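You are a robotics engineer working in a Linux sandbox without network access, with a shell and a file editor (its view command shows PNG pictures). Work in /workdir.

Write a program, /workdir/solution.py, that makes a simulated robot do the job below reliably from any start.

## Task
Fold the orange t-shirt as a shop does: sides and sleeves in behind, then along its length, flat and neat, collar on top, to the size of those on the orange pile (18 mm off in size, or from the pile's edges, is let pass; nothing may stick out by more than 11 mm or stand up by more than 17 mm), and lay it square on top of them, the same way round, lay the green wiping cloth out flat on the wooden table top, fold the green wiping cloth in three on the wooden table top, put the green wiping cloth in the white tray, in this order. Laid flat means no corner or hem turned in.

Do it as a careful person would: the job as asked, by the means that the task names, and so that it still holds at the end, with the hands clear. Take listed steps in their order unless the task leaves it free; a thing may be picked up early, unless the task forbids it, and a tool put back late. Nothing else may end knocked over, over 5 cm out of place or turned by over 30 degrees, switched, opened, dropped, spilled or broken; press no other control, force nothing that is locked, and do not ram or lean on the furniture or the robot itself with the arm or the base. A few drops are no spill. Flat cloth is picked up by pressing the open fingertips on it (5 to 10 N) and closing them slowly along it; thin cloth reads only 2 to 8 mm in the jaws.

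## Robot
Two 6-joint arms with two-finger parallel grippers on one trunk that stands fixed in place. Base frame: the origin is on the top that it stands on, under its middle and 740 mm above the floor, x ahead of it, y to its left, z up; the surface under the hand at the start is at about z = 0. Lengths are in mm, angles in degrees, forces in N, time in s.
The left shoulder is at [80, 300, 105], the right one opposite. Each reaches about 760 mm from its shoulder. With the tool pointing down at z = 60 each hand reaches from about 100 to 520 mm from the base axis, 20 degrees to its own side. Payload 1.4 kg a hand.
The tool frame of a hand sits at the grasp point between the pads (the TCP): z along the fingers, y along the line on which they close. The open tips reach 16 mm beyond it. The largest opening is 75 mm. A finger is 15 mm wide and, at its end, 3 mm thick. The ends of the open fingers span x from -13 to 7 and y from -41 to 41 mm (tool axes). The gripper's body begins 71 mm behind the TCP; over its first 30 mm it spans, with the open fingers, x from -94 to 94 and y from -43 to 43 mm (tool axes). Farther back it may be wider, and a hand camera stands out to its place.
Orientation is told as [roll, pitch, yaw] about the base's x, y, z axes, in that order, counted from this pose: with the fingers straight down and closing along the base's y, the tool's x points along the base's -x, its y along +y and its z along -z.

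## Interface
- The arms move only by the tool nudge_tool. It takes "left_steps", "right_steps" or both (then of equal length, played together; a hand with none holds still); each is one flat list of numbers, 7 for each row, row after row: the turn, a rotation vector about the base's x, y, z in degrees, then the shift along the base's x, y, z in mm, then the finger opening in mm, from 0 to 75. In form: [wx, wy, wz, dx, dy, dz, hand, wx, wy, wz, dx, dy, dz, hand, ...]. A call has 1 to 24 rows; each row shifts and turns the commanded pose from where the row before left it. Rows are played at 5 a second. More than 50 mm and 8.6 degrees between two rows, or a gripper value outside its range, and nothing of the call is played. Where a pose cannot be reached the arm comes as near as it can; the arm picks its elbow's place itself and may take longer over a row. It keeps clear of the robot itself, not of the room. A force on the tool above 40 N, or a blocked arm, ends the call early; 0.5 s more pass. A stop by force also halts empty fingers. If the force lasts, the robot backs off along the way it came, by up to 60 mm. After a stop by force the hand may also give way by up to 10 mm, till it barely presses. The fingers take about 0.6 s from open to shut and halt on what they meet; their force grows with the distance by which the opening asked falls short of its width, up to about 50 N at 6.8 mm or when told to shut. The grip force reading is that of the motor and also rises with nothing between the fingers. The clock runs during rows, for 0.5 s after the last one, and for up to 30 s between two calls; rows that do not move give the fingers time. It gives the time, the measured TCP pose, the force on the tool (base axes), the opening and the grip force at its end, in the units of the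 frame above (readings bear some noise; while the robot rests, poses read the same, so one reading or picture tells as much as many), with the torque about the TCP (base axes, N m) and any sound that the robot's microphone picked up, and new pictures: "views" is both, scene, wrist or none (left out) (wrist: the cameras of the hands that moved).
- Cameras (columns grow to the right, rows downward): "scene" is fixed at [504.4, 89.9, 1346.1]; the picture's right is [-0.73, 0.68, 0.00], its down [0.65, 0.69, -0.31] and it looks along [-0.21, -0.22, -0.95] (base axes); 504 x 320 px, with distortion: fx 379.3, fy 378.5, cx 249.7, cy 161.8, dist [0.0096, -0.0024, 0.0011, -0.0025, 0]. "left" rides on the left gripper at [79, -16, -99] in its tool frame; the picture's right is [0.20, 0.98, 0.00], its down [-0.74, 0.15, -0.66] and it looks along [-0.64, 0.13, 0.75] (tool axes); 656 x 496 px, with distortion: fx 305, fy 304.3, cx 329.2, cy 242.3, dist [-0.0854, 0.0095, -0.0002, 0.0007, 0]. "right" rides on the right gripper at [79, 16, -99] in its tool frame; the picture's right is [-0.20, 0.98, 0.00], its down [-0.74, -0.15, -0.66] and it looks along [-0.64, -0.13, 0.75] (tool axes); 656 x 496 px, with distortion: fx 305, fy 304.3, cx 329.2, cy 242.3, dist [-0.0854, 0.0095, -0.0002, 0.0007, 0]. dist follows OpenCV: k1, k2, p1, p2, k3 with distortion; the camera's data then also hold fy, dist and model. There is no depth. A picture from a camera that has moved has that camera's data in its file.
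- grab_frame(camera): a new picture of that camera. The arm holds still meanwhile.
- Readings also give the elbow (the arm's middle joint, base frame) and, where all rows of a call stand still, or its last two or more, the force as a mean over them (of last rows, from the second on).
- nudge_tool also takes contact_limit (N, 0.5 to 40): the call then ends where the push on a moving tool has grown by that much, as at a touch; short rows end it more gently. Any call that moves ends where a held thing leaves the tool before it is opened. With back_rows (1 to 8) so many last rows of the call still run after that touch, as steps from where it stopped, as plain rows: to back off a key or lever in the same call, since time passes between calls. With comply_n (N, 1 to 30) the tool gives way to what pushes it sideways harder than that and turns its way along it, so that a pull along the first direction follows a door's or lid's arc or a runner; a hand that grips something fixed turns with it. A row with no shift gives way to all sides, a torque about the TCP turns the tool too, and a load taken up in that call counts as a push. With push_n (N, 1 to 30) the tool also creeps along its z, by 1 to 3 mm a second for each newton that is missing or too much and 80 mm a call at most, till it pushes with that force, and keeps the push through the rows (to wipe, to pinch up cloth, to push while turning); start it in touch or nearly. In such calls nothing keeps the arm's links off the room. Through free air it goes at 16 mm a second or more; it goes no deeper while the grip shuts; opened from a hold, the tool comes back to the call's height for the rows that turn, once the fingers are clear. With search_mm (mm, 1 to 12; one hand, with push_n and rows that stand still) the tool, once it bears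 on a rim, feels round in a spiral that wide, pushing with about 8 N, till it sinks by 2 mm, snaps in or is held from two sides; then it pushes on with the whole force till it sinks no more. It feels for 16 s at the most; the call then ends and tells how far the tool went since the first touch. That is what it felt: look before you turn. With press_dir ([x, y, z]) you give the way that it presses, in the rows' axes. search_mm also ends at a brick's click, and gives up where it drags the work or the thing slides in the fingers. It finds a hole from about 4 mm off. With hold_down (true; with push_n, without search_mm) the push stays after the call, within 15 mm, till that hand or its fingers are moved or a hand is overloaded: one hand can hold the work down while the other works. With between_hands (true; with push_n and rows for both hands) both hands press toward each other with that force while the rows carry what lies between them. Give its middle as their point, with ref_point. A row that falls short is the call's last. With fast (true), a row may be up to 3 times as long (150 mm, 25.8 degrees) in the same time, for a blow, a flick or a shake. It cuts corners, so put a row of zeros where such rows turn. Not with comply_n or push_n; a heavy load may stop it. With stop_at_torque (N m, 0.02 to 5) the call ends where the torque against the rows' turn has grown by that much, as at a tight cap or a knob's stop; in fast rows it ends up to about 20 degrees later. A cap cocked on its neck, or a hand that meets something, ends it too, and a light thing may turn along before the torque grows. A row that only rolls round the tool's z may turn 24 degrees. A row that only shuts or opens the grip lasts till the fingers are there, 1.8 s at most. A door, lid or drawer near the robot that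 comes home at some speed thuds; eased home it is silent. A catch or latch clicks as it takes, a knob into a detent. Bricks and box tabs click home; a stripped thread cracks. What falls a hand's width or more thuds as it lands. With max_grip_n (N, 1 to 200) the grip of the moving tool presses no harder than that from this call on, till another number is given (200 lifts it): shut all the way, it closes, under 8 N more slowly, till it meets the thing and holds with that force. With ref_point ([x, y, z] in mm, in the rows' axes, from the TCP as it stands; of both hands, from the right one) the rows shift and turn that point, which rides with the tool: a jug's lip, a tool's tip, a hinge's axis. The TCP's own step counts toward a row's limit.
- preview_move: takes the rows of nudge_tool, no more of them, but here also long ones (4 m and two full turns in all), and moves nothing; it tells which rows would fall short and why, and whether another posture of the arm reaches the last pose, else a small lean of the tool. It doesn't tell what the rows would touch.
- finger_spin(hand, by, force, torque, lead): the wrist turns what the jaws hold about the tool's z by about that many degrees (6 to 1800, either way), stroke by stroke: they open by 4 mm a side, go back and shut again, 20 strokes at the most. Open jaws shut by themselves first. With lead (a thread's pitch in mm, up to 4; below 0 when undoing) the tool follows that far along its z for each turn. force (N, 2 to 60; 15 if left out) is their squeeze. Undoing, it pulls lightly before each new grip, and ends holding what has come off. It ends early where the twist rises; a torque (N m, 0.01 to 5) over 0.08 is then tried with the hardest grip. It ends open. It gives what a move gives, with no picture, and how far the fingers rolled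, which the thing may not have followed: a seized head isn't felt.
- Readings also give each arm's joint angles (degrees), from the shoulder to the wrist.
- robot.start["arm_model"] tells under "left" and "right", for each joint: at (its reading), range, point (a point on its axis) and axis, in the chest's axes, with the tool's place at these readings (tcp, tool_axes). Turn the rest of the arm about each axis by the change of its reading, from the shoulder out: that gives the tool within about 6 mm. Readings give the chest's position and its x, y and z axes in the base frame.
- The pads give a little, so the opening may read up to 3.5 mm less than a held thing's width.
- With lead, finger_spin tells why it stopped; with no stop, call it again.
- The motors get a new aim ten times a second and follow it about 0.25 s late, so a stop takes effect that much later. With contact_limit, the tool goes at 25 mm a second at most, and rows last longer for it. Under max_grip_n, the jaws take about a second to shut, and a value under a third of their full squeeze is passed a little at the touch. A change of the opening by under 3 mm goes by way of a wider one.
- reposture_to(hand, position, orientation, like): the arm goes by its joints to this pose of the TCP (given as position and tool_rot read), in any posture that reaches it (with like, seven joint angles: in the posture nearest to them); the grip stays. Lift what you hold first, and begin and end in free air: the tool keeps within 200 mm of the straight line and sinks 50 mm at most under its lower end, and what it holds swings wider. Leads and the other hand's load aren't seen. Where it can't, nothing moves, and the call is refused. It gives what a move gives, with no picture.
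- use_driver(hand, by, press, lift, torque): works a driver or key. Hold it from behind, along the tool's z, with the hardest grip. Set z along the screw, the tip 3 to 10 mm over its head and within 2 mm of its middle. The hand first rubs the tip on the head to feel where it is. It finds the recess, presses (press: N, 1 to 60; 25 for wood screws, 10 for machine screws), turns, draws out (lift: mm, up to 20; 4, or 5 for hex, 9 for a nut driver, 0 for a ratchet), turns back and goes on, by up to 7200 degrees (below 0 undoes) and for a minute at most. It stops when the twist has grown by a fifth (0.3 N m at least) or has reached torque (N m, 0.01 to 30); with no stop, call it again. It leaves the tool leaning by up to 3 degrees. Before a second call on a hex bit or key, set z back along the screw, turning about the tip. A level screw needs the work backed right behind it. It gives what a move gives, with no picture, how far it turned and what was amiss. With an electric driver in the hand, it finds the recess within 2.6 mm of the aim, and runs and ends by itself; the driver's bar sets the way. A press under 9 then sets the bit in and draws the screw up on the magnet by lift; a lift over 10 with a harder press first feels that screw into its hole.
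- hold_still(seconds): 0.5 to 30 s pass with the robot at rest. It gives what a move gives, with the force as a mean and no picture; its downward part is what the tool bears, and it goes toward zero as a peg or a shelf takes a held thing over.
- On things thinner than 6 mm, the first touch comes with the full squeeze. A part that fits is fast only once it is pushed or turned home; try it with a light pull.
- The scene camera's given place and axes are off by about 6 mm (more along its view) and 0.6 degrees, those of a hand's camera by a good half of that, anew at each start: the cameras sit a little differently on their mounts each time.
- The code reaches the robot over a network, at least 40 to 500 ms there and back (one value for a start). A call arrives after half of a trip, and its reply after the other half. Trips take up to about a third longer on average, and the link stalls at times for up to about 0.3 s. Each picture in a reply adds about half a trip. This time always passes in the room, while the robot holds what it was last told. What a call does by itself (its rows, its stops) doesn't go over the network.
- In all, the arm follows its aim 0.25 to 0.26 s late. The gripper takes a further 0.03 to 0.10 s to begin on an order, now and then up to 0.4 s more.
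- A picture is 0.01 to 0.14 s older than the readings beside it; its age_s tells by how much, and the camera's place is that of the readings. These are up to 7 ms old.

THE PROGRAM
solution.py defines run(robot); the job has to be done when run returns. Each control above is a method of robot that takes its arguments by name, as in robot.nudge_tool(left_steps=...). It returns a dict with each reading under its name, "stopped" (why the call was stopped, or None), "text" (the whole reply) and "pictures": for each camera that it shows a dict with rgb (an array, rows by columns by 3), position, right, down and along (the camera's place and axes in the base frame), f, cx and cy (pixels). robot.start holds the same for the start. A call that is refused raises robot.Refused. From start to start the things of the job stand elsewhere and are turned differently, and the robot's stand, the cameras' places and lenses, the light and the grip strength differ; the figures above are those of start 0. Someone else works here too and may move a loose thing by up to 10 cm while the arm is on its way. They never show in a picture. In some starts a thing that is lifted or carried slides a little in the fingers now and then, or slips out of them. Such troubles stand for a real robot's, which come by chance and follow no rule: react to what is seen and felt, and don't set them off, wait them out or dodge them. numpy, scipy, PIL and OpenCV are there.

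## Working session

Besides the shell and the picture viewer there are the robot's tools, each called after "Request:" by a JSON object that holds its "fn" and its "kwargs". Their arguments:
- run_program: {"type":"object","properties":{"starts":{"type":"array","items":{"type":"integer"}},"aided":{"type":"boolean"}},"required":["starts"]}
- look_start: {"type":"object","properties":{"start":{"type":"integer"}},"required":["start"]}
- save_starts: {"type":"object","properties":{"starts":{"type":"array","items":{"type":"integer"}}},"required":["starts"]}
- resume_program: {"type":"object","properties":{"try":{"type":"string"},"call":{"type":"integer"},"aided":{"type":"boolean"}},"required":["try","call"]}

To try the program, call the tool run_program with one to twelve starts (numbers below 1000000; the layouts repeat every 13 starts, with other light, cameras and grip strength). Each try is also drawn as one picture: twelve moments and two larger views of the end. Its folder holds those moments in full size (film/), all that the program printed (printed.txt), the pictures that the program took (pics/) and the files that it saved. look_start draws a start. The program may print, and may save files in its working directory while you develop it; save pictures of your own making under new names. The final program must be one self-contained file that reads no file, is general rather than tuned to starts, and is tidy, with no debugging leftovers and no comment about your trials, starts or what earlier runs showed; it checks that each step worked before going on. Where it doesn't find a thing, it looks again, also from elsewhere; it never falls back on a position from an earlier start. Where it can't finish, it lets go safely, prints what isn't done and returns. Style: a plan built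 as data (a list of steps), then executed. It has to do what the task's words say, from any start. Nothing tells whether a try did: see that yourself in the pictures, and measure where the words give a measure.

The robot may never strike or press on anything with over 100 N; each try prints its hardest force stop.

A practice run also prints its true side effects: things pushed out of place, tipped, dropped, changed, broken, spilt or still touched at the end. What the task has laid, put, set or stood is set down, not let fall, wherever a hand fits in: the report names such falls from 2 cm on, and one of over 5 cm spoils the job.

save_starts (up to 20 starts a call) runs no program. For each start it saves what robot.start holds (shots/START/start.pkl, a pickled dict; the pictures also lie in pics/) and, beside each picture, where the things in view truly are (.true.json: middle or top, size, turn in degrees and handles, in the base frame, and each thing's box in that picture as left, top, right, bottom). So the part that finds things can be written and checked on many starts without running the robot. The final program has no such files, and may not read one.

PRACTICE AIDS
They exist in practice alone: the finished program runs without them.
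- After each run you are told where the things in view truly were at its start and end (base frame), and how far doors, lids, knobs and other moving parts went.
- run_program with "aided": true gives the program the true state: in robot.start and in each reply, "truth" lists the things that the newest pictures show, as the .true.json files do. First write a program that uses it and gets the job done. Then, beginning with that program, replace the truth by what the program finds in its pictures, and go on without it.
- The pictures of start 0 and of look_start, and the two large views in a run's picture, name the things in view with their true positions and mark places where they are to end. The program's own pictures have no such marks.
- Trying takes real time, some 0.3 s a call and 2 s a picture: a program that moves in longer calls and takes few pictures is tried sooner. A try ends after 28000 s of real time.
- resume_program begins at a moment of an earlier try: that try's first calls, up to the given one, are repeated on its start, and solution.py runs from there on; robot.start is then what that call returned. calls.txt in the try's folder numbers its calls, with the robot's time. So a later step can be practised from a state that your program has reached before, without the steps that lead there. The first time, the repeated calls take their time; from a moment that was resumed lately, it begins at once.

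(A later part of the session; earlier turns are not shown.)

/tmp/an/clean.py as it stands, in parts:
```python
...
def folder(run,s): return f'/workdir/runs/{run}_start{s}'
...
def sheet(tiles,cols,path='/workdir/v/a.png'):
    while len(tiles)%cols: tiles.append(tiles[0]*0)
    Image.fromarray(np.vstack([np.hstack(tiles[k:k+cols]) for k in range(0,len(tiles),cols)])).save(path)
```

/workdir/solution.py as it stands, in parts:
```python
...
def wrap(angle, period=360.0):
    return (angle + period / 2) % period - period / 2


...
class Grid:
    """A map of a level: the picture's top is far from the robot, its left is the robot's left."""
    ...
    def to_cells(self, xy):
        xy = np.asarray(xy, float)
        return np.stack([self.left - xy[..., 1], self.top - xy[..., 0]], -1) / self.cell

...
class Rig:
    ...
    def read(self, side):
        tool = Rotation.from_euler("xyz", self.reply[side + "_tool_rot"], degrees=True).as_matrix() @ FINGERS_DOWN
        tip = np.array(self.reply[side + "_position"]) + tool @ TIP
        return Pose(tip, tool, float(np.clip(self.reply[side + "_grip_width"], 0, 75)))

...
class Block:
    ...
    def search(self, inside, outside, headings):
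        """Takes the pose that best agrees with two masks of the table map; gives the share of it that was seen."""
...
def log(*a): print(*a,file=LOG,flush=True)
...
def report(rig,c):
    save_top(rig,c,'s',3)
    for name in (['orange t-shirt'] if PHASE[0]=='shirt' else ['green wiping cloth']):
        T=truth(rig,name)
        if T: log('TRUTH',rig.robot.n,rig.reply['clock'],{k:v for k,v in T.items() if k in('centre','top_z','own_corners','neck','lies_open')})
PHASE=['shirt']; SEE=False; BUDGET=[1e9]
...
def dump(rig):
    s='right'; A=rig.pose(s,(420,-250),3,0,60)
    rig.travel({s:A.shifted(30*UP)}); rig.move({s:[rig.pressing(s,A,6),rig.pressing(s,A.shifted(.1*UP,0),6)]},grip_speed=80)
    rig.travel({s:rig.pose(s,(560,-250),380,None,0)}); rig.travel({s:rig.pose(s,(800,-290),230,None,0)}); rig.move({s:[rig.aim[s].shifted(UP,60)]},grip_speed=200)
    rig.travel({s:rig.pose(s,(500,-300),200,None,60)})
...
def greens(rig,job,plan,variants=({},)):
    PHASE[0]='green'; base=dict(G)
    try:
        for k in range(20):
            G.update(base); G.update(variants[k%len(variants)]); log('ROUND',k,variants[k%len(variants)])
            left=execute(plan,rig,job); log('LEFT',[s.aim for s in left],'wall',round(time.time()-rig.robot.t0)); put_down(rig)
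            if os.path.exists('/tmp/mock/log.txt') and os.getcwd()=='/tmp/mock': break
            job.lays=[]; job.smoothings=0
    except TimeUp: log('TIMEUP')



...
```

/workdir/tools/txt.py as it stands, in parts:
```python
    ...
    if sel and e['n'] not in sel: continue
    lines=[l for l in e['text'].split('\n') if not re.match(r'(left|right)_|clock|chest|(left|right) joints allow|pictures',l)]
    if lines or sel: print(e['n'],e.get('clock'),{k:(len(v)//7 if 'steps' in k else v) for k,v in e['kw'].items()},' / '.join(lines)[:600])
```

Request:
{"fn": "run_program", "kwargs": {"starts": [100,101,102,103,104,105,106,107,108,109,110,111], "aided": true}}

```text
start 100: the program crashed; ended at 578 s after 339 calls; force stops 0; side effects: camp tee on the floor; picture: runs/041_start100/film.png
truly, at the start (base frame, mm): orange t-shirt middle [391.0, -249.0, 2.0], its own corners (two of the hem, then the upper outer ends) [[651.0, -67.0, 2.0], [651.0, -431.0, 3.0], [264.0, -524.0, 3.0], [264.0, 26.0, 3.0]], the middle of its top edge [167.0, -249.0, 2.0], 100% lying open; green wiping cloth middle [108.0, -633.0, 19.0], its own corners [[140.0, -733.0, 1.0], [83.0, -700.0, 1.0], [9.0, -638.0, 3.0], [177.0, -663.0, 3.0]], 27% lying open; wooden table top top [290.0, -159.0, 0.0], turned 90.0 degrees; wiper tray top [240.0, 226.0, 4.0], turned 90.0 degrees; folded orange t-shirt middle [502.0, 145.0, 31.0], turned 99.0 degrees; white tray middle [240.0, 226.0, 13.0], turned 90.0 degrees; folded orange t-shirt middle [499.0, 147.0, 10.0], turned 97.0 degrees
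truly, at the end (base frame, mm): orange t-shirt middle [897.0, -242.0, -721.0], its own corners (two of the hem, then the upper outer ends) [[984.0, -177.0, -738.0], [957.0, -263.0, -738.0], [978.0, -318.0, -739.0], [911.0, -128.0, -738.0]], the middle of its top edge [730.0, -297.0, -731.0], 30% lying open; green wiping cloth middle [490.0, -226.0, 2.0], its own corners [[280.0, -128.0, 9.0], [322.0, -375.0, 5.0], [697.0, -324.0, -1.0], [645.0, -91.0, 13.0]], 99% lying open; wooden table top top [290.0, -159.0, 0.0], turned 90.0 degrees; folded orange t-shirt middle [502.0, 145.0, 31.0], turned 99.0 degrees; folded orange t-shirt middle [499.0, 147.0, 10.0], turned 97.0 degrees
At 18 s: lay the green cloth out
At 93 s: lay the green cloth out
At 133 s: lay the green cloth out
At 161 s: lay the green cloth out
  setback: right hand out of reach, approached as far as the arm can: row 1 (row 1: the arm would meet the other arm; short by 24.0 mm and 3.0 degrees)
At 197 s: lay the green cloth out
At 225 s: lay the green cloth out
  setback: right hand out of reach, approached as far as the arm can: row 1 (row 1: the arm would meet the other arm; short by 19.0 mm and 7.0 degrees)
At 247 s: lay the green cloth out
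At 277 s: lay the green cloth out
At 316 s: lay the green cloth out
At 357 s: lay the green cloth out
At 386 s: lay the green cloth out
At 414 s: lay the green cloth out
At 455 s: lay the green cloth out
At 552 s: lay the green cloth out
Traceback (most recent call last):
  File "solution.py", line 2224, in run
    raise RuntimeError('end of the practice on the green cloth')
RuntimeError: end of the practice on the green cloth

start 101: the program crashed; ended at 585 s after 344 calls; force stops 0; side effects: camp tee on the floor; wiper is still touched; picture: runs/041_start101/film.png
truly, at the start (base frame, mm): orange t-shirt middle [441.0, -249.0, 2.0], its own corners (two of the hem, then the upper outer ends) [[701.0, -67.0, 2.0], [701.0, -431.0, 3.0], [314.0, -524.0, 3.0], [314.0, 26.0, 3.0]], the middle of its top edge [217.0, -249.0, 2.0], 100% lying open; green wiping cloth middle [175.0, -628.0, 16.0], its own corners [[197.0, -733.0, 1.0], [140.0, -693.0, 1.0], [45.0, -611.0, 1.0], [254.0, -658.0, 1.0]], 30% lying open; wooden table top top [340.0, -159.0, 0.0], turned 90.0 degrees; wiper tray top [290.0, 226.0, 4.0], turned 90.0 degrees; white tray middle [290.0, 226.0, 13.0], turned 90.0 degrees; folded orange t-shirt middle [552.0, 226.0, 31.0], turned 97.0 degrees; folded orange t-shirt middle [550.0, 230.0, 10.0], turned 94.0 degrees
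truly, at the end (base frame, mm): green wiping cloth middle [331.0, -248.0, 215.0], its own corners [[311.0, -153.0, 367.0], [354.0, -367.0, 379.0], [353.0, -352.0, 15.0], [305.0, -135.0, 43.0]], 10% lying open; wooden table top top [340.0, -159.0, 0.0], turned 90.0 degrees; wiper tray top [290.0, 226.0, 4.0], turned 90.0 degrees
At 21 s: lay the green cloth out
At 152 s: lay the green cloth out
At 180 s: lay the green cloth's corners out flat
At 218 s: lay the green cloth out
At 256 s: lay the green cloth out
At 284 s: lay the green cloth out
At 314 s: lay the green cloth out
At 355 s: lay the green cloth out
At 384 s: lay the green cloth out
At 424 s: lay the green cloth's corners out flat
At 454 s: lay the green cloth out
At 491 s: lay the green cloth out
At 532 s: lay the green cloth out
At 560 s: lay the green cloth out
Traceback (most recent call last):
  File "solution.py", line 2224, in run
    raise RuntimeError('end of the practice on the green cloth')
RuntimeError: end of the practice on the green cloth

start 102: the program crashed; ended at 548 s after 343 calls; force stops 0; side effects: camp tee on the floor; wiper is still touched; picture: runs/041_start102/film.png
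truly, at the start (base frame, mm): orange t-shirt middle [441.0, -249.0, 2.0], its own corners (two of the hem, then the upper outer ends) [[701.0, -67.0, 2.0], [701.0, -431.0, 3.0], [314.0, -524.0, 3.0], [314.0, 26.0, 3.0]], the middle of its top edge [217.0, -249.0, 2.0], 100% lying open; green wiping cloth middle [232.0, -627.0, 16.0], its own corners [[232.0, -738.0, 1.0], [195.0, -689.0, 1.0], [113.0, -564.0, 1.0], [323.0, -657.0, 4.0]], 30% lying open; wooden table top top [340.0, -159.0, 0.0], turned 90.0 degrees; wiper tray top [290.0, 226.0, 4.0], turned 90.0 degrees; white tray middle [290.0, 226.0, 13.0], turned 90.0 degrees; folded orange t-shirt middle [548.0, 145.0, 31.0], turned 94.0 degrees; folded orange t-shirt middle [547.0, 151.0, 10.0], turned 92.0 degrees
truly, at the end (base frame, mm): green wiping cloth middle [449.0, -280.0, 2.0], its own corners [[246.0, -175.0, 2.0], [298.0, -422.0, 1.0], [595.0, -393.0, 1.0], [602.0, -174.0, 24.0]], 91% lying open; wooden table top top [340.0, -159.0, 0.0], turned 90.0 degrees; wiper tray top [290.0, 226.0, 4.0], turned 90.0 degrees; white tray middle [290.0, 226.0, 13.0], turned 90.0 degrees; folded orange t-shirt middle [548.0, 145.0, 31.0], turned 94.0 degrees
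At 16 s: lay the green cloth out
  setback: stopped in row 9 (left hand): the held thing left the tool; the commanded pose is now the measured one
At 59 s: lay the green cloth out
At 198 s: lay the green cloth out
At 236 s: lay the green cloth out
At 285 s: lay the green cloth out
At 321 s: lay the green cloth out
At 380 s: lay the green cloth out
At 427 s: lay the green cloth out
At 477 s: lay the green cloth out
At 514 s: lay the green cloth out
At 541 s: lay the green cloth out
Traceback (most recent call last):
  File "solution.py", line 2224, in run
    raise RuntimeError('end of the practice on the green cloth')
RuntimeError: end of the practice on the green cloth

start 103: the program crashed; ended at 542 s after 354 calls; force stops 1, the hardest at 40 N; side effects: camp tee on the floor; wiper is still touched; picture: runs/041_start103/film.png
truly, at the start (base frame, mm): orange t-shirt middle [423.0, -234.0, 2.0], its own corners (two of the hem, then the upper outer ends) [[685.0, -55.0, 2.0], [680.0, -420.0, 3.0], [292.0, -507.0, 3.0], [300.0, 42.0, 3.0]], the middle of its top edge [199.0, -231.0, 2.0], 100% lying open; green wiping cloth middle [190.0, -632.0, 21.0], its own corners [[202.0, -729.0, 6.0], [130.0, -676.0, 1.0], [81.0, -585.0, 1.0], [255.0, -700.0, 1.0]], 23% lying open; wooden table top top [340.0, -159.0, 0.0], turned 90.0 degrees; wiper tray top [290.0, 226.0, 4.0], turned 90.0 degrees; white tray middle [290.0, 226.0, 13.0], turned 90.0 degrees; folded orange t-shirt middle [547.0, 225.0, 31.0], turned 93.0 degrees; folded orange t-shirt middle [547.0, 232.0, 10.0], turned 91.0 degrees
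truly, at the end (base frame, mm): green wiping cloth middle [533.0, -219.0, 3.0], its own corners [[625.0, -66.0, 2.0], [656.0, -313.0, 3.0], [401.0, -376.0, 1.0], [365.0, -156.0, 24.0]], 81% lying open; wooden table top top [340.0, -159.0, 0.0], turned 90.0 degrees; wiper tray top [290.0, 226.0, 4.0], turned 90.0 degrees; white tray middle [290.0, 226.0, 13.0], turned 90.0 degrees; folded orange t-shirt middle [547.0, 225.0, 31.0], turned 93.0 degrees; folded orange t-shirt middle [547.0, 232.0, 10.0], turned 91.0 degrees
At 15 s: lay the green cloth out
  setback: stopped in row 1 (right hand): the held thing left the tool; the commanded pose is now the measured one
At 132 s: lay the green cloth out
At 199 s: lay the green cloth out
At 236 s: lay the green cloth out
At 260 s: lay the green cloth out
At 286 s: lay the green cloth out
At 313 s: lay the green cloth's corners out flat
At 339 s: lay the green cloth out
At 365 s: lay the green cloth out
At 390 s: lay the green cloth's corners out flat
At 446 s: lay the green cloth out
At 471 s: lay the green cloth out
At 507 s: lay the green cloth out
At 534 s: lay the green cloth out
Traceback (most recent call last):
  File "solution.py", line 2224, in run
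    raise RuntimeError('end of the practice on the green cloth')
RuntimeError: end of the practice on the green cloth

start 104: the program crashed; ended at 548 s after 362 calls; force stops 0; side effects: camp tee on the floor; picture: runs/041_start104/film.png
truly, at the start (base frame, mm): orange t-shirt middle [423.0, -229.0, 2.0], its own corners (two of the hem, then the upper outer ends) [[686.0, -51.0, 2.0], [679.0, -416.0, 3.0], [291.0, -501.0, 3.0], [301.0, 48.0, 3.0]], the middle of its top edge [199.0, -225.0, 2.0], 100% lying open; green wiping cloth middle [230.0, -614.0, 20.0], its own corners [[243.0, -724.0, 3.0], [199.0, -675.0, 1.0], [108.0, -598.0, 4.0], [307.0, -653.0, 1.0]], 28% lying open; wooden table top top [340.0, -159.0, 0.0], turned 90.0 degrees; wiper tray top [265.0, 266.0, 4.0], turned 76.0 degrees; white tray middle [265.0, 266.0, 13.0], turned 76.0 degrees; folded orange t-shirt middle [554.0, 129.0, 31.0], turned 83.0 degrees; folded orange t-shirt middle [557.0, 143.0, 10.0], turned 80.0 degrees
truly, at the end (base frame, mm): green wiping cloth middle [500.0, -237.0, 4.0], its own corners [[337.0, -337.0, 32.0], [320.0, -191.0, 14.0], [607.0, -94.0, 13.0], [616.0, -202.0, 8.0]], 71% lying open; wooden table top top [340.0, -159.0, 0.0], turned 90.0 degrees; wiper tray top [265.0, 266.0, 4.0], turned 76.0 degrees; folded orange t-shirt middle [554.0, 129.0, 31.0], turned 83.0 degrees
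At 20 s: lay the green cloth out
At 102 s: lay the green cloth out
At 223 s: lay the green cloth out
At 259 s: lay the green cloth out
  setback: right hand out of reach, approached as far as the arm can: row 1 (row 1: the arm would meet the other arm; short by 5.0 mm and 2.0 degrees)
At 278 s: lay the green cloth out
At 316 s: lay the green cloth out
  setback: stopped in row 4 (right hand): the held thing left the tool; the commanded pose is now the measured one
At 344 s: lay the green cloth out
At 380 s: lay the green cloth out
At 426 s: lay the green cloth out
At 463 s: lay the green cloth's corners out flat
At 498 s: lay the green cloth out
At 524 s: lay the green cloth out
Traceback (most recent call last):
  File "solution.py", line 2224, in run
    raise RuntimeError('end of the practice on the green cloth')
RuntimeError: end of the practice on the green cloth

start 105: the program crashed; ended at 546 s after 313 calls; force stops 0; side effects: camp tee on the floor; wiper is still touched; picture: runs/041_start105/film.png
truly, at the start (base frame, mm): orange t-shirt middle [441.0, -249.0, 2.0], its own corners (two of the hem, then the upper outer ends) [[701.0, -67.0, 2.0], [701.0, -431.0, 3.0], [314.0, -524.0, 3.0], [314.0, 26.0, 3.0]], the middle of its top edge [217.0, -249.0, 2.0], 100% lying open; green wiping cloth middle [142.0, -624.0, 16.0], its own corners [[146.0, -738.0, 1.0], [97.0, -679.0, 1.0], [15.0, -573.0, 1.0], [222.0, -669.0, 1.0]], 29% lying open; wooden table top top [340.0, -159.0, 0.0], turned 90.0 degrees; wiper tray top [258.0, 216.0, 4.0], turned -89.0 degrees; white tray middle [258.0, 216.0, 13.0], turned -89.0 degrees; folded orange t-shirt middle [523.0, 164.0, 31.0], turned 100.0 degrees; folded orange t-shirt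 middle [520.0, 165.0, 10.0], turned 97.0 degrees
truly, at the end (base frame, mm): green wiping cloth middle [501.0, -267.0, 3.0], its own corners [[694.0, -392.0, 5.0], [463.0, -469.0, 19.0], [386.0, -127.0, 1.0], [504.0, -79.0, 21.0]], 92% lying open; wooden table top top [340.0, -159.0, 0.0], turned 90.0 degrees; wiper tray top [258.0, 216.0, 4.0], turned -89.0 degrees; folded orange t-shirt middle [523.0, 164.0, 31.0], turned 100.0 degrees; folded orange t-shirt middle [520.0, 165.0, 10.0], turned 97.0 degrees; white tray middle [258.0, 216.0, 13.0], turned -89.0 degrees
At 21 s: lay the green cloth out
At 96 s: lay the green cloth out
At 135 s: lay the green cloth out
At 164 s: lay the green cloth out
At 194 s: lay the green cloth out
At 223 s: lay the green cloth's corners out flat
  setback: the green cloth's corners are out of reach
At 232 s: lay the green cloth out
At 330 s: lay the green cloth out
At 372 s: lay the green cloth out
At 401 s: lay the green cloth's corners out flat
  setback: the cloth slipped from the fingers
At 434 s: lay the green cloth out
At 513 s: lay the green cloth out
Traceback (most recent call last):
  File "solution.py", line 2224, in run
    raise RuntimeError('end of the practice on the green cloth')
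RuntimeError: end of the practice on the green cloth

start 106: the program crashed; ended at 538 s after 352 calls; force stops 0; side effects: camp tee on the floor; wiper is still touched; picture: runs/041_start106/film.png
truly, at the start (base frame, mm): orange t-shirt middle [441.0, -249.0, 2.0], its own corners (two of the hem, then the upper outer ends) [[701.0, -67.0, 2.0], [701.0, -431.0, 3.0], [314.0, -524.0, 3.0], [314.0, 26.0, 3.0]], the middle of its top edge [217.0, -249.0, 2.0], 100% lying open; green wiping cloth middle [171.0, -631.0, 16.0], its own corners [[224.0, -726.0, 1.0], [159.0, -712.0, 1.0], [66.0, -648.0, 1.0], [236.0, -661.0, 3.0]], 27% lying open; wooden table top top [340.0, -159.0, 0.0], turned 90.0 degrees; wiper tray top [258.0, 222.0, 4.0], turned 109.0 degrees; white tray middle [258.0, 222.0, 13.0], turned 109.0 degrees; folded orange t-shirt middle [573.0, 213.0, 31.0], turned 93.0 degrees; folded orange t-shirt middle [573.0, 219.0, 10.0], turned 91.0 degrees
truly, at the end (base frame, mm): green wiping cloth middle [290.0, -472.0, 12.0], its own corners [[390.0, -465.0, 22.0], [377.0, -497.0, 1.0], [317.0, -340.0, 1.0], [255.0, -342.0, 4.0]], 31% lying open; wooden table top top [340.0, -159.0, 0.0], turned 90.0 degrees; wiper tray top [258.0, 222.0, 4.0], turned 109.0 degrees; white tray middle [258.0, 222.0, 13.0], turned 109.0 degrees; folded orange t-shirt middle [573.0, 213.0, 31.0], turned 93.0 degrees; folded orange t-shirt middle [573.0, 219.0, 10.0], turned 91.0 degrees
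At 20 s: lay the green cloth out
  setback: stopped in row 8 (left hand): the held thing left the tool; the commanded pose is now the measured one
At 62 s: lay the green cloth out
At 163 s: lay the green cloth out
At 220 s: lay the green cloth out
  setback: stopped in row 9 (right hand): the held thing left the tool; the commanded pose is now the measured one
At 266 s: lay the green cloth out
At 396 s: lay the green cloth out
At 423 s: lay the green cloth out
At 451 s: lay the green cloth out
  setback: right hand out of reach, approached as far as the arm can: row 1 (row 1: the arm would meet the other arm; short by 16.0 mm and 1.0 degrees)
At 484 s: lay the green cloth out
Traceback (most recent call last):
  File "solution.py", line 2224, in run
    raise RuntimeError('end of the practice on the green cloth')
RuntimeError: end of the practice on the green cloth

start 107: the program crashed; ended at 491 s after 317 calls; force stops 0; side effects: camp tee on the floor; wiper is still touched; picture: runs/041_start107/film.png
truly, at the start (base frame, mm): orange t-shirt middle [391.0, -249.0, 2.0], its own corners (two of the hem, then the upper outer ends) [[651.0, -67.0, 2.0], [651.0, -431.0, 3.0], [264.0, -524.0, 3.0], [264.0, 26.0, 3.0]], the middle of its top edge [167.0, -249.0, 2.0], 100% lying open; green wiping cloth middle [98.0, -620.0, 20.0], its own corners [[127.0, -715.0, 5.0], [67.0, -678.0, 1.0], [-25.0, -602.0, 4.0], [180.0, -660.0, 1.0]], 23% lying open; wooden table top top [290.0, -159.0, 0.0], turned 90.0 degrees; wiper tray top [240.0, 226.0, 4.0], turned 90.0 degrees; white tray middle [240.0, 226.0, 13.0], turned 90.0 degrees; folded orange t-shirt middle [515.0, 91.0, 31.0], turned 91.0 degrees; folded orange t-shirt middle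 [518.0, 99.0, 10.0], turned 89.0 degrees
truly, at the end (base frame, mm): green wiping cloth middle [437.0, -267.0, 3.0], its own corners [[284.0, -408.0, 12.0], [278.0, -186.0, 1.0], [611.0, -122.0, 10.0], [637.0, -372.0, 1.0]], 92% lying open; wooden table top top [290.0, -159.0, 0.0], turned 90.0 degrees; wiper tray top [240.0, 226.0, 4.0], turned 90.0 degrees; folded orange t-shirt middle [515.0, 91.0, 31.0], turned 91.0 degrees; folded orange t-shirt middle [518.0, 99.0, 10.0], turned 89.0 degrees; white tray middle [240.0, 226.0, 13.0], turned 90.0 degrees
At 21 s: lay the green cloth out
  setback: the green cloth is twisted
At 191 s: lay the green cloth out
  setback: the green cloth's free corner is out of reach
At 314 s: lay the green cloth out
At 385 s: lay the green cloth out
At 412 s: lay the green cloth out
At 448 s: lay the green cloth's corners out flat
At 475 s: lay the green cloth's corners out flat
Traceback (most recent call last):
  File "solution.py", line 2224, in run
    raise RuntimeError('end of the practice on the green cloth')
RuntimeError: end of the practice on the green cloth

start 108: the program crashed; ended at 566 s after 311 calls; force stops 0; side effects: camp tee on the floor; wiper is still touched; picture: runs/041_start108/film.png
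truly, at the start (base frame, mm): orange t-shirt middle [441.0, -249.0, 2.0], its own corners (two of the hem, then the upper outer ends) [[701.0, -67.0, 2.0], [701.0, -431.0, 3.0], [314.0, -524.0, 3.0], [314.0, 26.0, 3.0]], the middle of its top edge [217.0, -249.0, 2.0], 100% lying open; green wiping cloth middle [200.0, -637.0, 19.0], its own corners [[201.0, -751.0, 8.0], [160.0, -697.0, 1.0], [101.0, -624.0, 1.0], [304.0, -678.0, 1.0]], 27% lying open; wooden table top top [340.0, -159.0, 0.0], turned 90.0 degrees; wiper tray top [267.0, 240.0, 4.0], turned -77.0 degrees; white tray middle [267.0, 240.0, 13.0], turned -77.0 degrees; folded orange t-shirt middle [566.0, 133.0, 31.0], turned 94.0 degrees; folded orange t-shirt middle [566.0, 139.0, 10.0], turned 91.0 degrees
truly, at the end (base frame, mm): orange t-shirt middle [874.0, -260.0, -719.0], its own corners (two of the hem, then the upper outer ends) [[953.0, -101.0, -738.0], [940.0, -352.0, -738.0], [961.0, -326.0, -739.0], [774.0, -180.0, -739.0]], the middle of its top edge [757.0, -312.0, -738.0], 33% lying open; green wiping cloth middle [533.0, -292.0, 5.0], its own corners [[682.0, -477.0, 3.0], [441.0, -436.0, 12.0], [505.0, -81.0, 19.0], [441.0, -231.0, 1.0]], 60% lying open; wooden table top top [340.0, -159.0, 0.0], turned 90.0 degrees; wiper tray top [267.0, 240.0, 4.0], turned -77.0 degrees; folded orange t-shirt middle [566.0, 133.0, 31.0], turned 94.0 degrees; folded orange t-shirt middle [566.0, 139.0, 10.0], turned 91.0 degrees; white tray middle [267.0, 240.0, 13.0], turned -77.0 degrees
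At 22 s: lay the green cloth out
At 126 s: lay the green cloth out
At 183 s: lay the green cloth out
At 225 s: lay the green cloth out
At 255 s: lay the green cloth out
At 295 s: lay the green cloth's corners out flat
At 324 s: lay the green cloth's corners out flat
At 354 s: lay the green cloth's corners out flat
At 385 s: lay the green cloth's corners out flat
At 414 s: lay the green cloth's corners out flat
At 444 s: lay the green cloth out
At 474 s: lay the green cloth out
  setback: stopped in row 1 (right hand): the held thing left the tool; the commanded pose is now the measured one
At 502 s: lay the green cloth out
Traceback (most recent call last):
  File "solution.py", line 2224, in run
    raise RuntimeError('end of the practice on the green cloth')
RuntimeError: end of the practice on the green cloth

start 109: the program crashed; ended at 545 s after 341 calls; force stops 0; side effects: camp tee on the floor; wiper is still touched; picture: runs/041_start109/film.png
truly, at the start (base frame, mm): orange t-shirt middle [441.0, -249.0, 2.0], its own corners (two of the hem, then the upper outer ends) [[701.0, -67.0, 2.0], [701.0, -431.0, 3.0], [314.0, -524.0, 3.0], [314.0, 26.0, 3.0]], the middle of its top edge [217.0, -249.0, 2.0], 100% lying open; green wiping cloth middle [137.0, -631.0, 19.0], its own corners [[176.0, -738.0, 6.0], [123.0, -707.0, 1.0], [35.0, -634.0, 1.0], [247.0, -623.0, 1.0]], 27% lying open; wooden table top top [340.0, -159.0, 0.0], turned 90.0 degrees; wiper tray top [290.0, 226.0, 4.0], turned 90.0 degrees; white tray middle [290.0, 226.0, 13.0], turned 90.0 degrees; folded orange t-shirt middle [556.0, 151.0, 31.0], turned 104.0 degrees; folded orange t-shirt middle [554.0, 153.0, 10.0], turned 101.0 degrees
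truly, at the end (base frame, mm): green wiping cloth middle [332.0, -260.0, 194.0], its own corners [[352.0, -390.0, 377.0], [311.0, -157.0, 373.0], [315.0, -128.0, 7.0], [368.0, -371.0, 1.0]], 6% lying open; wooden table top top [340.0, -159.0, 0.0], turned 90.0 degrees; wiper tray top [290.0, 226.0, 4.0], turned 90.0 degrees
At 21 s: lay the green cloth out
At 97 s: lay the green cloth out
  setback: stopped in row 1 (left hand): the held thing left the tool; the commanded pose is now the measured one
At 134 s: lay the green cloth out
At 228 s: lay the green cloth out
At 265 s: lay the green cloth out
At 301 s: lay the green cloth out
  setback: stopped in row 17 (left hand): the held thing left the tool; the commanded pose is now the measured one
At 331 s: lay the green cloth out
At 358 s: lay the green cloth out
At 384 s: lay the green cloth out
At 411 s: lay the green cloth out
At 438 s: lay the green cloth out
At 466 s: lay the green cloth out
At 522 s: lay the green cloth out
Traceback (most recent call last):
  File "solution.py", line 2224, in run
    raise RuntimeError('end of the practice on the green cloth')
RuntimeError: end of the practice on the green cloth

start 110: the program crashed; ended at 583 s after 336 calls; force stops 0; side effects: camp tee on the floor; wiper is still touched; picture: runs/041_start110/film.png
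truly, at the start (base frame, mm): orange t-shirt middle [441.0, -249.0, 2.0], its own corners (two of the hem, then the upper outer ends) [[701.0, -67.0, 2.0], [701.0, -431.0, 3.0], [314.0, -524.0, 3.0], [314.0, 26.0, 3.0]], the middle of its top edge [217.0, -249.0, 2.0], 100% lying open; green wiping cloth middle [216.0, -639.0, 17.0], its own corners [[221.0, -756.0, 8.0], [186.0, -708.0, 1.0], [104.0, -635.0, 1.0], [313.0, -668.0, 2.0]], 30% lying open; wooden table top top [340.0, -159.0, 0.0], turned 90.0 degrees; wiper tray top [251.0, 267.0, 4.0], turned -92.0 degrees; white tray middle [251.0, 267.0, 13.0], turned -92.0 degrees; folded orange t-shirt middle [524.0, 190.0, 31.0], turned 86.0 degrees; folded orange t-shirt middle [526.0, 201.0, 10.0], turned 84.0 degrees
truly, at the end (base frame, mm): green wiping cloth middle [421.0, -235.0, 5.0], its own corners [[538.0, -53.0, 20.0], [631.0, -287.0, 17.0], [298.0, -423.0, 26.0], [237.0, -177.0, 26.0]], 93% lying open; wooden table top top [340.0, -159.0, 0.0], turned 90.0 degrees; wiper tray top [251.0, 267.0, 4.0], turned -92.0 degrees; white tray middle [251.0, 267.0, 13.0], turned -92.0 degrees
At 17 s: lay the green cloth out
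At 122 s: lay the green cloth out
At 163 s: lay the green cloth's corners out flat
At 191 s: lay the green cloth's corners out flat
At 220 s: lay the green cloth out
At 248 s: lay the green cloth out
At 276 s: lay the green cloth out
At 306 s: lay the green cloth out
At 334 s: lay the green cloth out
At 362 s: lay the green cloth out
At 389 s: lay the green cloth out
At 416 s: lay the green cloth out
At 476 s: lay the green cloth's corners out flat
At 504 s: lay the green cloth's corners out flat
At 530 s: lay the green cloth's corners out flat
At 559 s: lay the green cloth's corners out flat
Traceback (most recent call last):
  File "solution.py", line 2224, in run
    raise RuntimeError('end of the practice on the green cloth')
RuntimeError: end of the practice on the green cloth

start 111: the program crashed; ended at 581 s after 351 calls; force stops 0; side effects: camp tee on the floor; wiper is still touched; picture: runs/041_start111/film.png
truly, at the start (base frame, mm): orange t-shirt middle [441.0, -249.0, 2.0], its own corners (two of the hem, then the upper outer ends) [[701.0, -67.0, 2.0], [701.0, -431.0, 3.0], [314.0, -524.0, 3.0], [314.0, 26.0, 3.0]], the middle of its top edge [217.0, -249.0, 2.0], 100% lying open; green wiping cloth middle [178.0, -642.0, 19.0], its own corners [[216.0, -750.0, 1.0], [147.0, -708.0, 1.0], [57.0, -626.0, 1.0], [262.0, -684.0, 1.0]], 28% lying open; wooden table top top [340.0, -159.0, 0.0], turned 90.0 degrees; wiper tray top [290.0, 226.0, 4.0], turned 90.0 degrees; white tray middle [290.0, 226.0, 13.0], turned 90.0 degrees; folded orange t-shirt middle [574.0, 187.0, 31.0], turned 94.0 degrees; folded orange t-shirt middle [573.0, 193.0, 10.0], turned 91.0 degrees
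truly, at the end (base frame, mm): green wiping cloth middle [336.0, -273.0, 199.0], its own corners [[305.0, -144.0, 372.0], [346.0, -369.0, 378.0], [396.0, -389.0, 18.0], [313.0, -162.0, 7.0]], 11% lying open; wooden table top top [340.0, -159.0, 0.0], turned 90.0 degrees; wiper tray top [290.0, 226.0, 4.0], turned 90.0 degrees
At 21 s: lay the green cloth out
At 96 s: lay the green cloth out
At 135 s: lay the green cloth out
  setback: right hand out of reach, approached as far as the arm can: row 1 (row 1: the arm would meet the other arm; short by 37.0 mm and 6.0 degrees)
At 178 s: lay the green cloth out
At 218 s: lay the green cloth's corners out flat
At 258 s: lay the green cloth's corners out flat
At 298 s: lay the green cloth out
At 338 s: lay the green cloth out
  setback: the cloth slipped from the fingers
At 369 s: lay the green cloth out
  setback: the cloth slipped from the fingers
At 405 s: lay the green cloth out
At 479 s: lay the green cloth out
At 517 s: lay the green cloth out
At 556 s: lay the green cloth's corners out flat
Traceback (most recent call last):
  File "solution.py", line 2224, in run
    raise RuntimeError('end of the practice on the green cloth')
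RuntimeError: end of the practice on the green cloth
```

```bash
cd /workdir && cp old/final_039.py solution.py && cat > /tmp/an/t41.py <<'EOF'
exec(open('/tmp/an/clean.py').read())
import ast
tiles=[]
for s in range(100,112):
    d=folder('041',s); T=open(d+'/log.txt').read().split('ROUND',1)[1].splitlines(); seq=[]; kind=None; miss=''; pend=None; lastT=None; end=''
    for l in T:
        if l.startswith('STEP'): kind=None; miss=''; end=''
        elif l.startswith('END'): end='F' if l.split()[1]=='-1' else 'N'
        elif l.startswith('MISS'): miss+=''.join(x[0] for x in re.findall('left|right',l))
        elif l.startswith('SETBACK'): seq.append('SB'); kind=None
        elif l.startswith('way'): kind=end+('+' if l.split()[1]=='1' else '-')+('k' if not l.endswith("['left', 'right']") else '')
        elif l.startswith('TRUTH'): lastT=ast.literal_eval(l[l.index('{'):]); n=int(l.split()[1])
        elif l.startswith('LEFT'): seq.append('*OK*')
        elif l.startswith('oblong') and kind:
            t=lastT; C=np.array(t['own_corners']); c=np.array(t['centre']); m=re.search(r'\] (-?\d+) (\d+) (\d+) \[.*\{1: (-?\d+), -1: (-?\d+)',l)
            if t['lies_open']>.86:
                a=np.degrees(np.arctan2(*(C[:,:2]-c[:2]).T[::-1]))-8; o=[np.argmin(np.abs(wrap(a-k))) for k in (33,-33,147,-147)]
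                short=225.8-np.linalg.norm(C[o,:2]-c[:2],axis=1)
                seq.append(f"{kind}{miss}[{m.group(2)}x{m.group(3)} F{m.group(5)} N{m.group(4)}|"+','.join(f"{x:.0f}/{z:.0f}" for x,z in zip(short,C[o,2]))+']')
            else: seq.append(f"{kind}({t['lies_open']:.2f})")
            if t['lies_open']>.8:
                f=sorted(glob.glob(f'{d}/top_{n:03d}_*.png'))
                if f: tiles.append((s,kind+miss,f[0]))
            kind=None
    print(s,'  '.join(seq))
pickle.dump(tiles,open('/tmp/an/t41.pkl','wb')); print(len(tiles))
out=[]
for s,k,f in tiles:
    im=np.array(Image.open(f).convert('RGB')); 
    g=Grid((-50,760),(-760,450),1.5); a=g.to_cells(np.array([[740,10.],[200,-470]])); (c0,r0),(c1,r1)=np.sort(a,axis=0).astype(int)
    im=cv2.resize(im[r0:r1,c0:c1],None,fx=.47,fy=.47,interpolation=cv2.INTER_AREA); im=(255*np.clip(im/np.percentile(im,99.5),0,1)**.85).astype(np.uint8)
    cv2.putText(im,f'{s} {k}',(2,12),0,.45,(0,0,255),1); out.append(im)
sheet(out,13)
EOF
python3 /tmp/an/t41.py
```

```text
100 +k(0.85)  -lr[375x242 F36 N17|56/1,12/10,25/1,-1/12]  +[378x245 F17 N10|20/16,-2/1,-0/2,2/1]  SB  +[377x246 F9 N10|3/15,-6/-2,1/1,-4/7]  SB  *OK*  +[378x245 F15 N8|18/16,-2/0,-2/1,-7/1]  -l[378x246 F62 N6|112/1,-5/1,-4/1,-4/1]  +r[378x246 F10 N9|4/15,-4/1,1/1,-5/7]  -[379x213 F15 N18|6/13,47/1,19/1,6/14]  +[378x246 F16 N41|19/17,-2/1,-1/1,75/1]  +(0.77)  +k(0.85)
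101 +kl[349x248 F4 N12|47/3,42/4,-0/1,18/1]  -[381x248 F23 N9|22/22,-6/1,-0/14,9/1]  F-[380x250 F10 N7|-4/1,11/9,-4/1,-3/3]  *OK*  +l[380x249 F12 N12|4/17,-7/3,-4/1,15/1]  -[379x249 F11 N11|3/17,-6/3,-3/1,8/1]  *OK*  +[381x249 F10 N7|-5/6,10/8,-5/1,-7/1]  *OK*  +lr[382x250 F7 N13|-3/1,-3/1,-6/1,13/1]  *OK*  +[382x249 F12 N7|-4/1,10/7,-4/4,-3/2]  *OK*  +r[382x248 F7 N15|-6/3,2/15,-4/4,13/1]  N-[380x249 F6 N10|-6/1,0/12,-2/1,7/1]  *OK*  +l[380x250 F11 N6|3/15,12/8,-6/3,-3/3]  -l[381x248 F11 N14|1/11,11/8,9/1,-3/4]  *OK*  +[382x248 F12 N13|12/11,-3/1,-2/1,14/1]
102 SB  +kl[374x237 F20 N24|12/14,27/15,50/1,-5/7]  +l[387x250 F29 N10|44/17,-5/1,-5/6,3/1]  -ll[357x251 F11 N22|29/19,41/1,-1/5,18/1]  +l[385x251 F18 N28|-5/1,21/15,42/1,-5/5]  +lrlrl[386x251 F34 N10|49/17,-0/1,-5/3,-2/1]  -ll[384x251 F36 N21|51/11,-1/1,-4/2,16/1]  +ll[385x251 F17 N29|-5/1,20/17,44/1,-1/8]  +l[387x250 F63 N11|80/2,-6/1,-5/2,1/1]  -[358x252 F12 N23|40/24,41/1,-3/2,19/1]
103 SB  +k[350x245 F29 N39|52/40,45/3,41/24,-4/1]  +r[350x247 F13 N14|49/31,35/12,4/1,21/1]  -[381x248 F10 N13|5/9,-5/9,-2/1,13/1]  *OK*  +[352x247 F9 N13|36/15,42/3,8/1,-2/1]  -[381x248 F12 N17|-3/5,11/13,15/1,-1/10]  N-[381x249 F10 N11|-2/7,10/12,3/1,-3/3]  *OK*  +[349x249 F6 N9|41/9,39/13,-2/1,4/1]  -[380x249 F32 N10|28/1,-7/3,-4/1,5/1]  F-(0.84)  +(0.83)  -r[347x249 F12 N18|7/9,-0/1,19/1,71/8]  +(0.83)
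104 +k(0.52)  +krl[369x241 F51 N11|18/1,94/3,3/5,-3/5]  -r[378x244 F9 N9|-1/6,-5/1,0/7,-4/5]  *OK*  SB  *OK*  +lr[345x246 F17 N10|54/16,40/12,3/9,-2/2]  SB  +r[346x245 F19 N18|62/7,41/9,19/16,-1/5]  +lrl[346x246 F6 N7|32/10,43/13,-2/6,-3/1]  -r[378x246 F20 N6|29/1,-5/1,-5/1,-4/5]  F-(0.69)  +(0.72)
105 +k[383x248 F16 N11|2/14,16/13,-1/1,4/17]  -(0.82)  +[341x247 F11 N21|62/14,46/45,2/1,32/1]  +[383x250 F22 N10|-2/8,29/15,4/13,-3/7]  -[381x251 F20 N8|-2/7,29/16,-1/9,-2/5]  SB  +kll[351x249 F5 N22|40/6,44/4,31/17,-2/6]  +l[351x250 F35 N14|87/24,41/5,4/1,22/1]  -[382x250 F23 N8|26/1,-5/1,-1/3,1/1]  SB  +k(0.84)
106 SB  +kr[347x245 F11 N25|39/21,49/6,40/1,-1/7]  +rrr[349x250 F6 N6|44/3,44/16,-2/5,-1/1]  SB  +k(0.80)  +[348x250 F17 N16|37/5,67/11,-0/1,15/23]  -[380x249 F39 N7|32/5,-2/1,-1/1,-3/1]  SB
107 SB  SB  +k(0.64)  +(0.86)  -r[378x246 F7 N25|-4/10,-4/1,33/1,-3/5]  N-[377x247 F7 N24|-4/10,-4/1,25/1,-5/4]
108 +k[223x375 F6 N11|32/27,21/6,2/9,12/11]  +k[345x247 F35 N12|37/5,101/15,12/14,2/14]  -r[376x248 F7 N13|-5/3,-4/1,8/16,1/4]  *OK*  +[349x249 F8 N8|45/20,30/6,-2/1,-3/2]  -r[377x249 F9 N15|-0/1,-2/15,3/1,4/1]  N-[378x248 F9 N19|0/1,-2/14,10/2,-1/4]  N-[378x248 F8 N17|-0/1,-1/14,11/2,-1/5]  N-[379x249 F8 N17|-0/1,-2/14,10/1,-0/4]  N-[378x249 F8 N18|-1/1,-1/14,9/1,-3/5]  N-[379x248 F8 N17|-0/1,-3/13,11/1,-0/4]  +[349x249 F5 N12|34/5,46/8,11/14,-3/1]  SB
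109 +k[356x248 F13 N10|30/29,50/3,5/1,-5/2]  SB  +k[385x249 F12 N11|-7/4,4/14,4/15,1/15]  -r[383x250 F9 N10|-7/5,-1/7,-3/4,7/17]  *OK*  +l[386x251 F12 N8|4/4,-6/1,-7/1,-4/3]  SB  +[385x251 F6 N8|-6/1,-4/9,2/10,-3/11]  -[384x251 F5 N8|-6/1,-6/1,-4/5,0/14]  *OK*  +[385x252 F9 N5|-1/3,-5/1,-5/3,-6/5]  -[353x251 F5 N6|42/3,40/1,-4/2,-1/4]  +[384x252 F6 N6|-5/2,-5/1,-4/1,0/12]  -lll[383x251 F4 N9|-6/8,-5/1,0/7,-1/14]  *OK*
110 +k(0.79)  -lr[381x248 F10 N18|-0/1,4/11,16/1,-2/1]  N-[383x249 F10 N18|0/1,4/11,14/1,-4/1]  N-[381x250 F10 N14|1/1,2/11,8/1,-5/2]  *OK*  +[383x249 F15 N9|13/12,-5/1,2/14,-3/1]  -[381x250 F13 N8|10/12,-3/2,-2/1,-4/1]  *OK*  +[351x249 F5 N9|35/4,37/4,3/1,0/1]  -[381x250 F8 N13|-0/12,1/12,15/1,1/12]  *OK*  +[363x247 F16 N3|19/10,-3/6,19/1,21/5]  -[363x249 F13 N7|16/10,-3/1,14/1,22/1]  +[348x249 F6 N14|36/5,35/3,21/1,-1/6]  -lll[380x250 F14 N18|9/20,7/16,17/2,-2/8]  N-[379x249 F17 N21|9/20,7/17,20/5,-1/8]  N-[379x249 F15 N21|9/20,8/17,20/4,-3/8]  N-[380x249 F15 N22|9/20,8/17,18/5,-3/7]
111 +k(0.71)  +(0.82)  SB  +r[385x251 F6 N15|-6/1,-5/1,5/1,-1/1]  N-r[383x251 F5 N9|-6/1,-5/1,-6/1,0/3]  N-lr[384x250 F8 N12|-7/1,-1/1,1/6,2/1]  *OK*  +r[384x250 F10 N9|2/8,-3/5,-6/5,-2/1]  SB  SB  +k[349x247 F13 N12|56/13,43/3,9/4,-0/10]  -r[384x250 F11 N10|-0/1,13/12,1/3,0/10]  *OK*  +r[383x249 F8 N15|-1/8,-3/4,3/17,21/1]
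109
```

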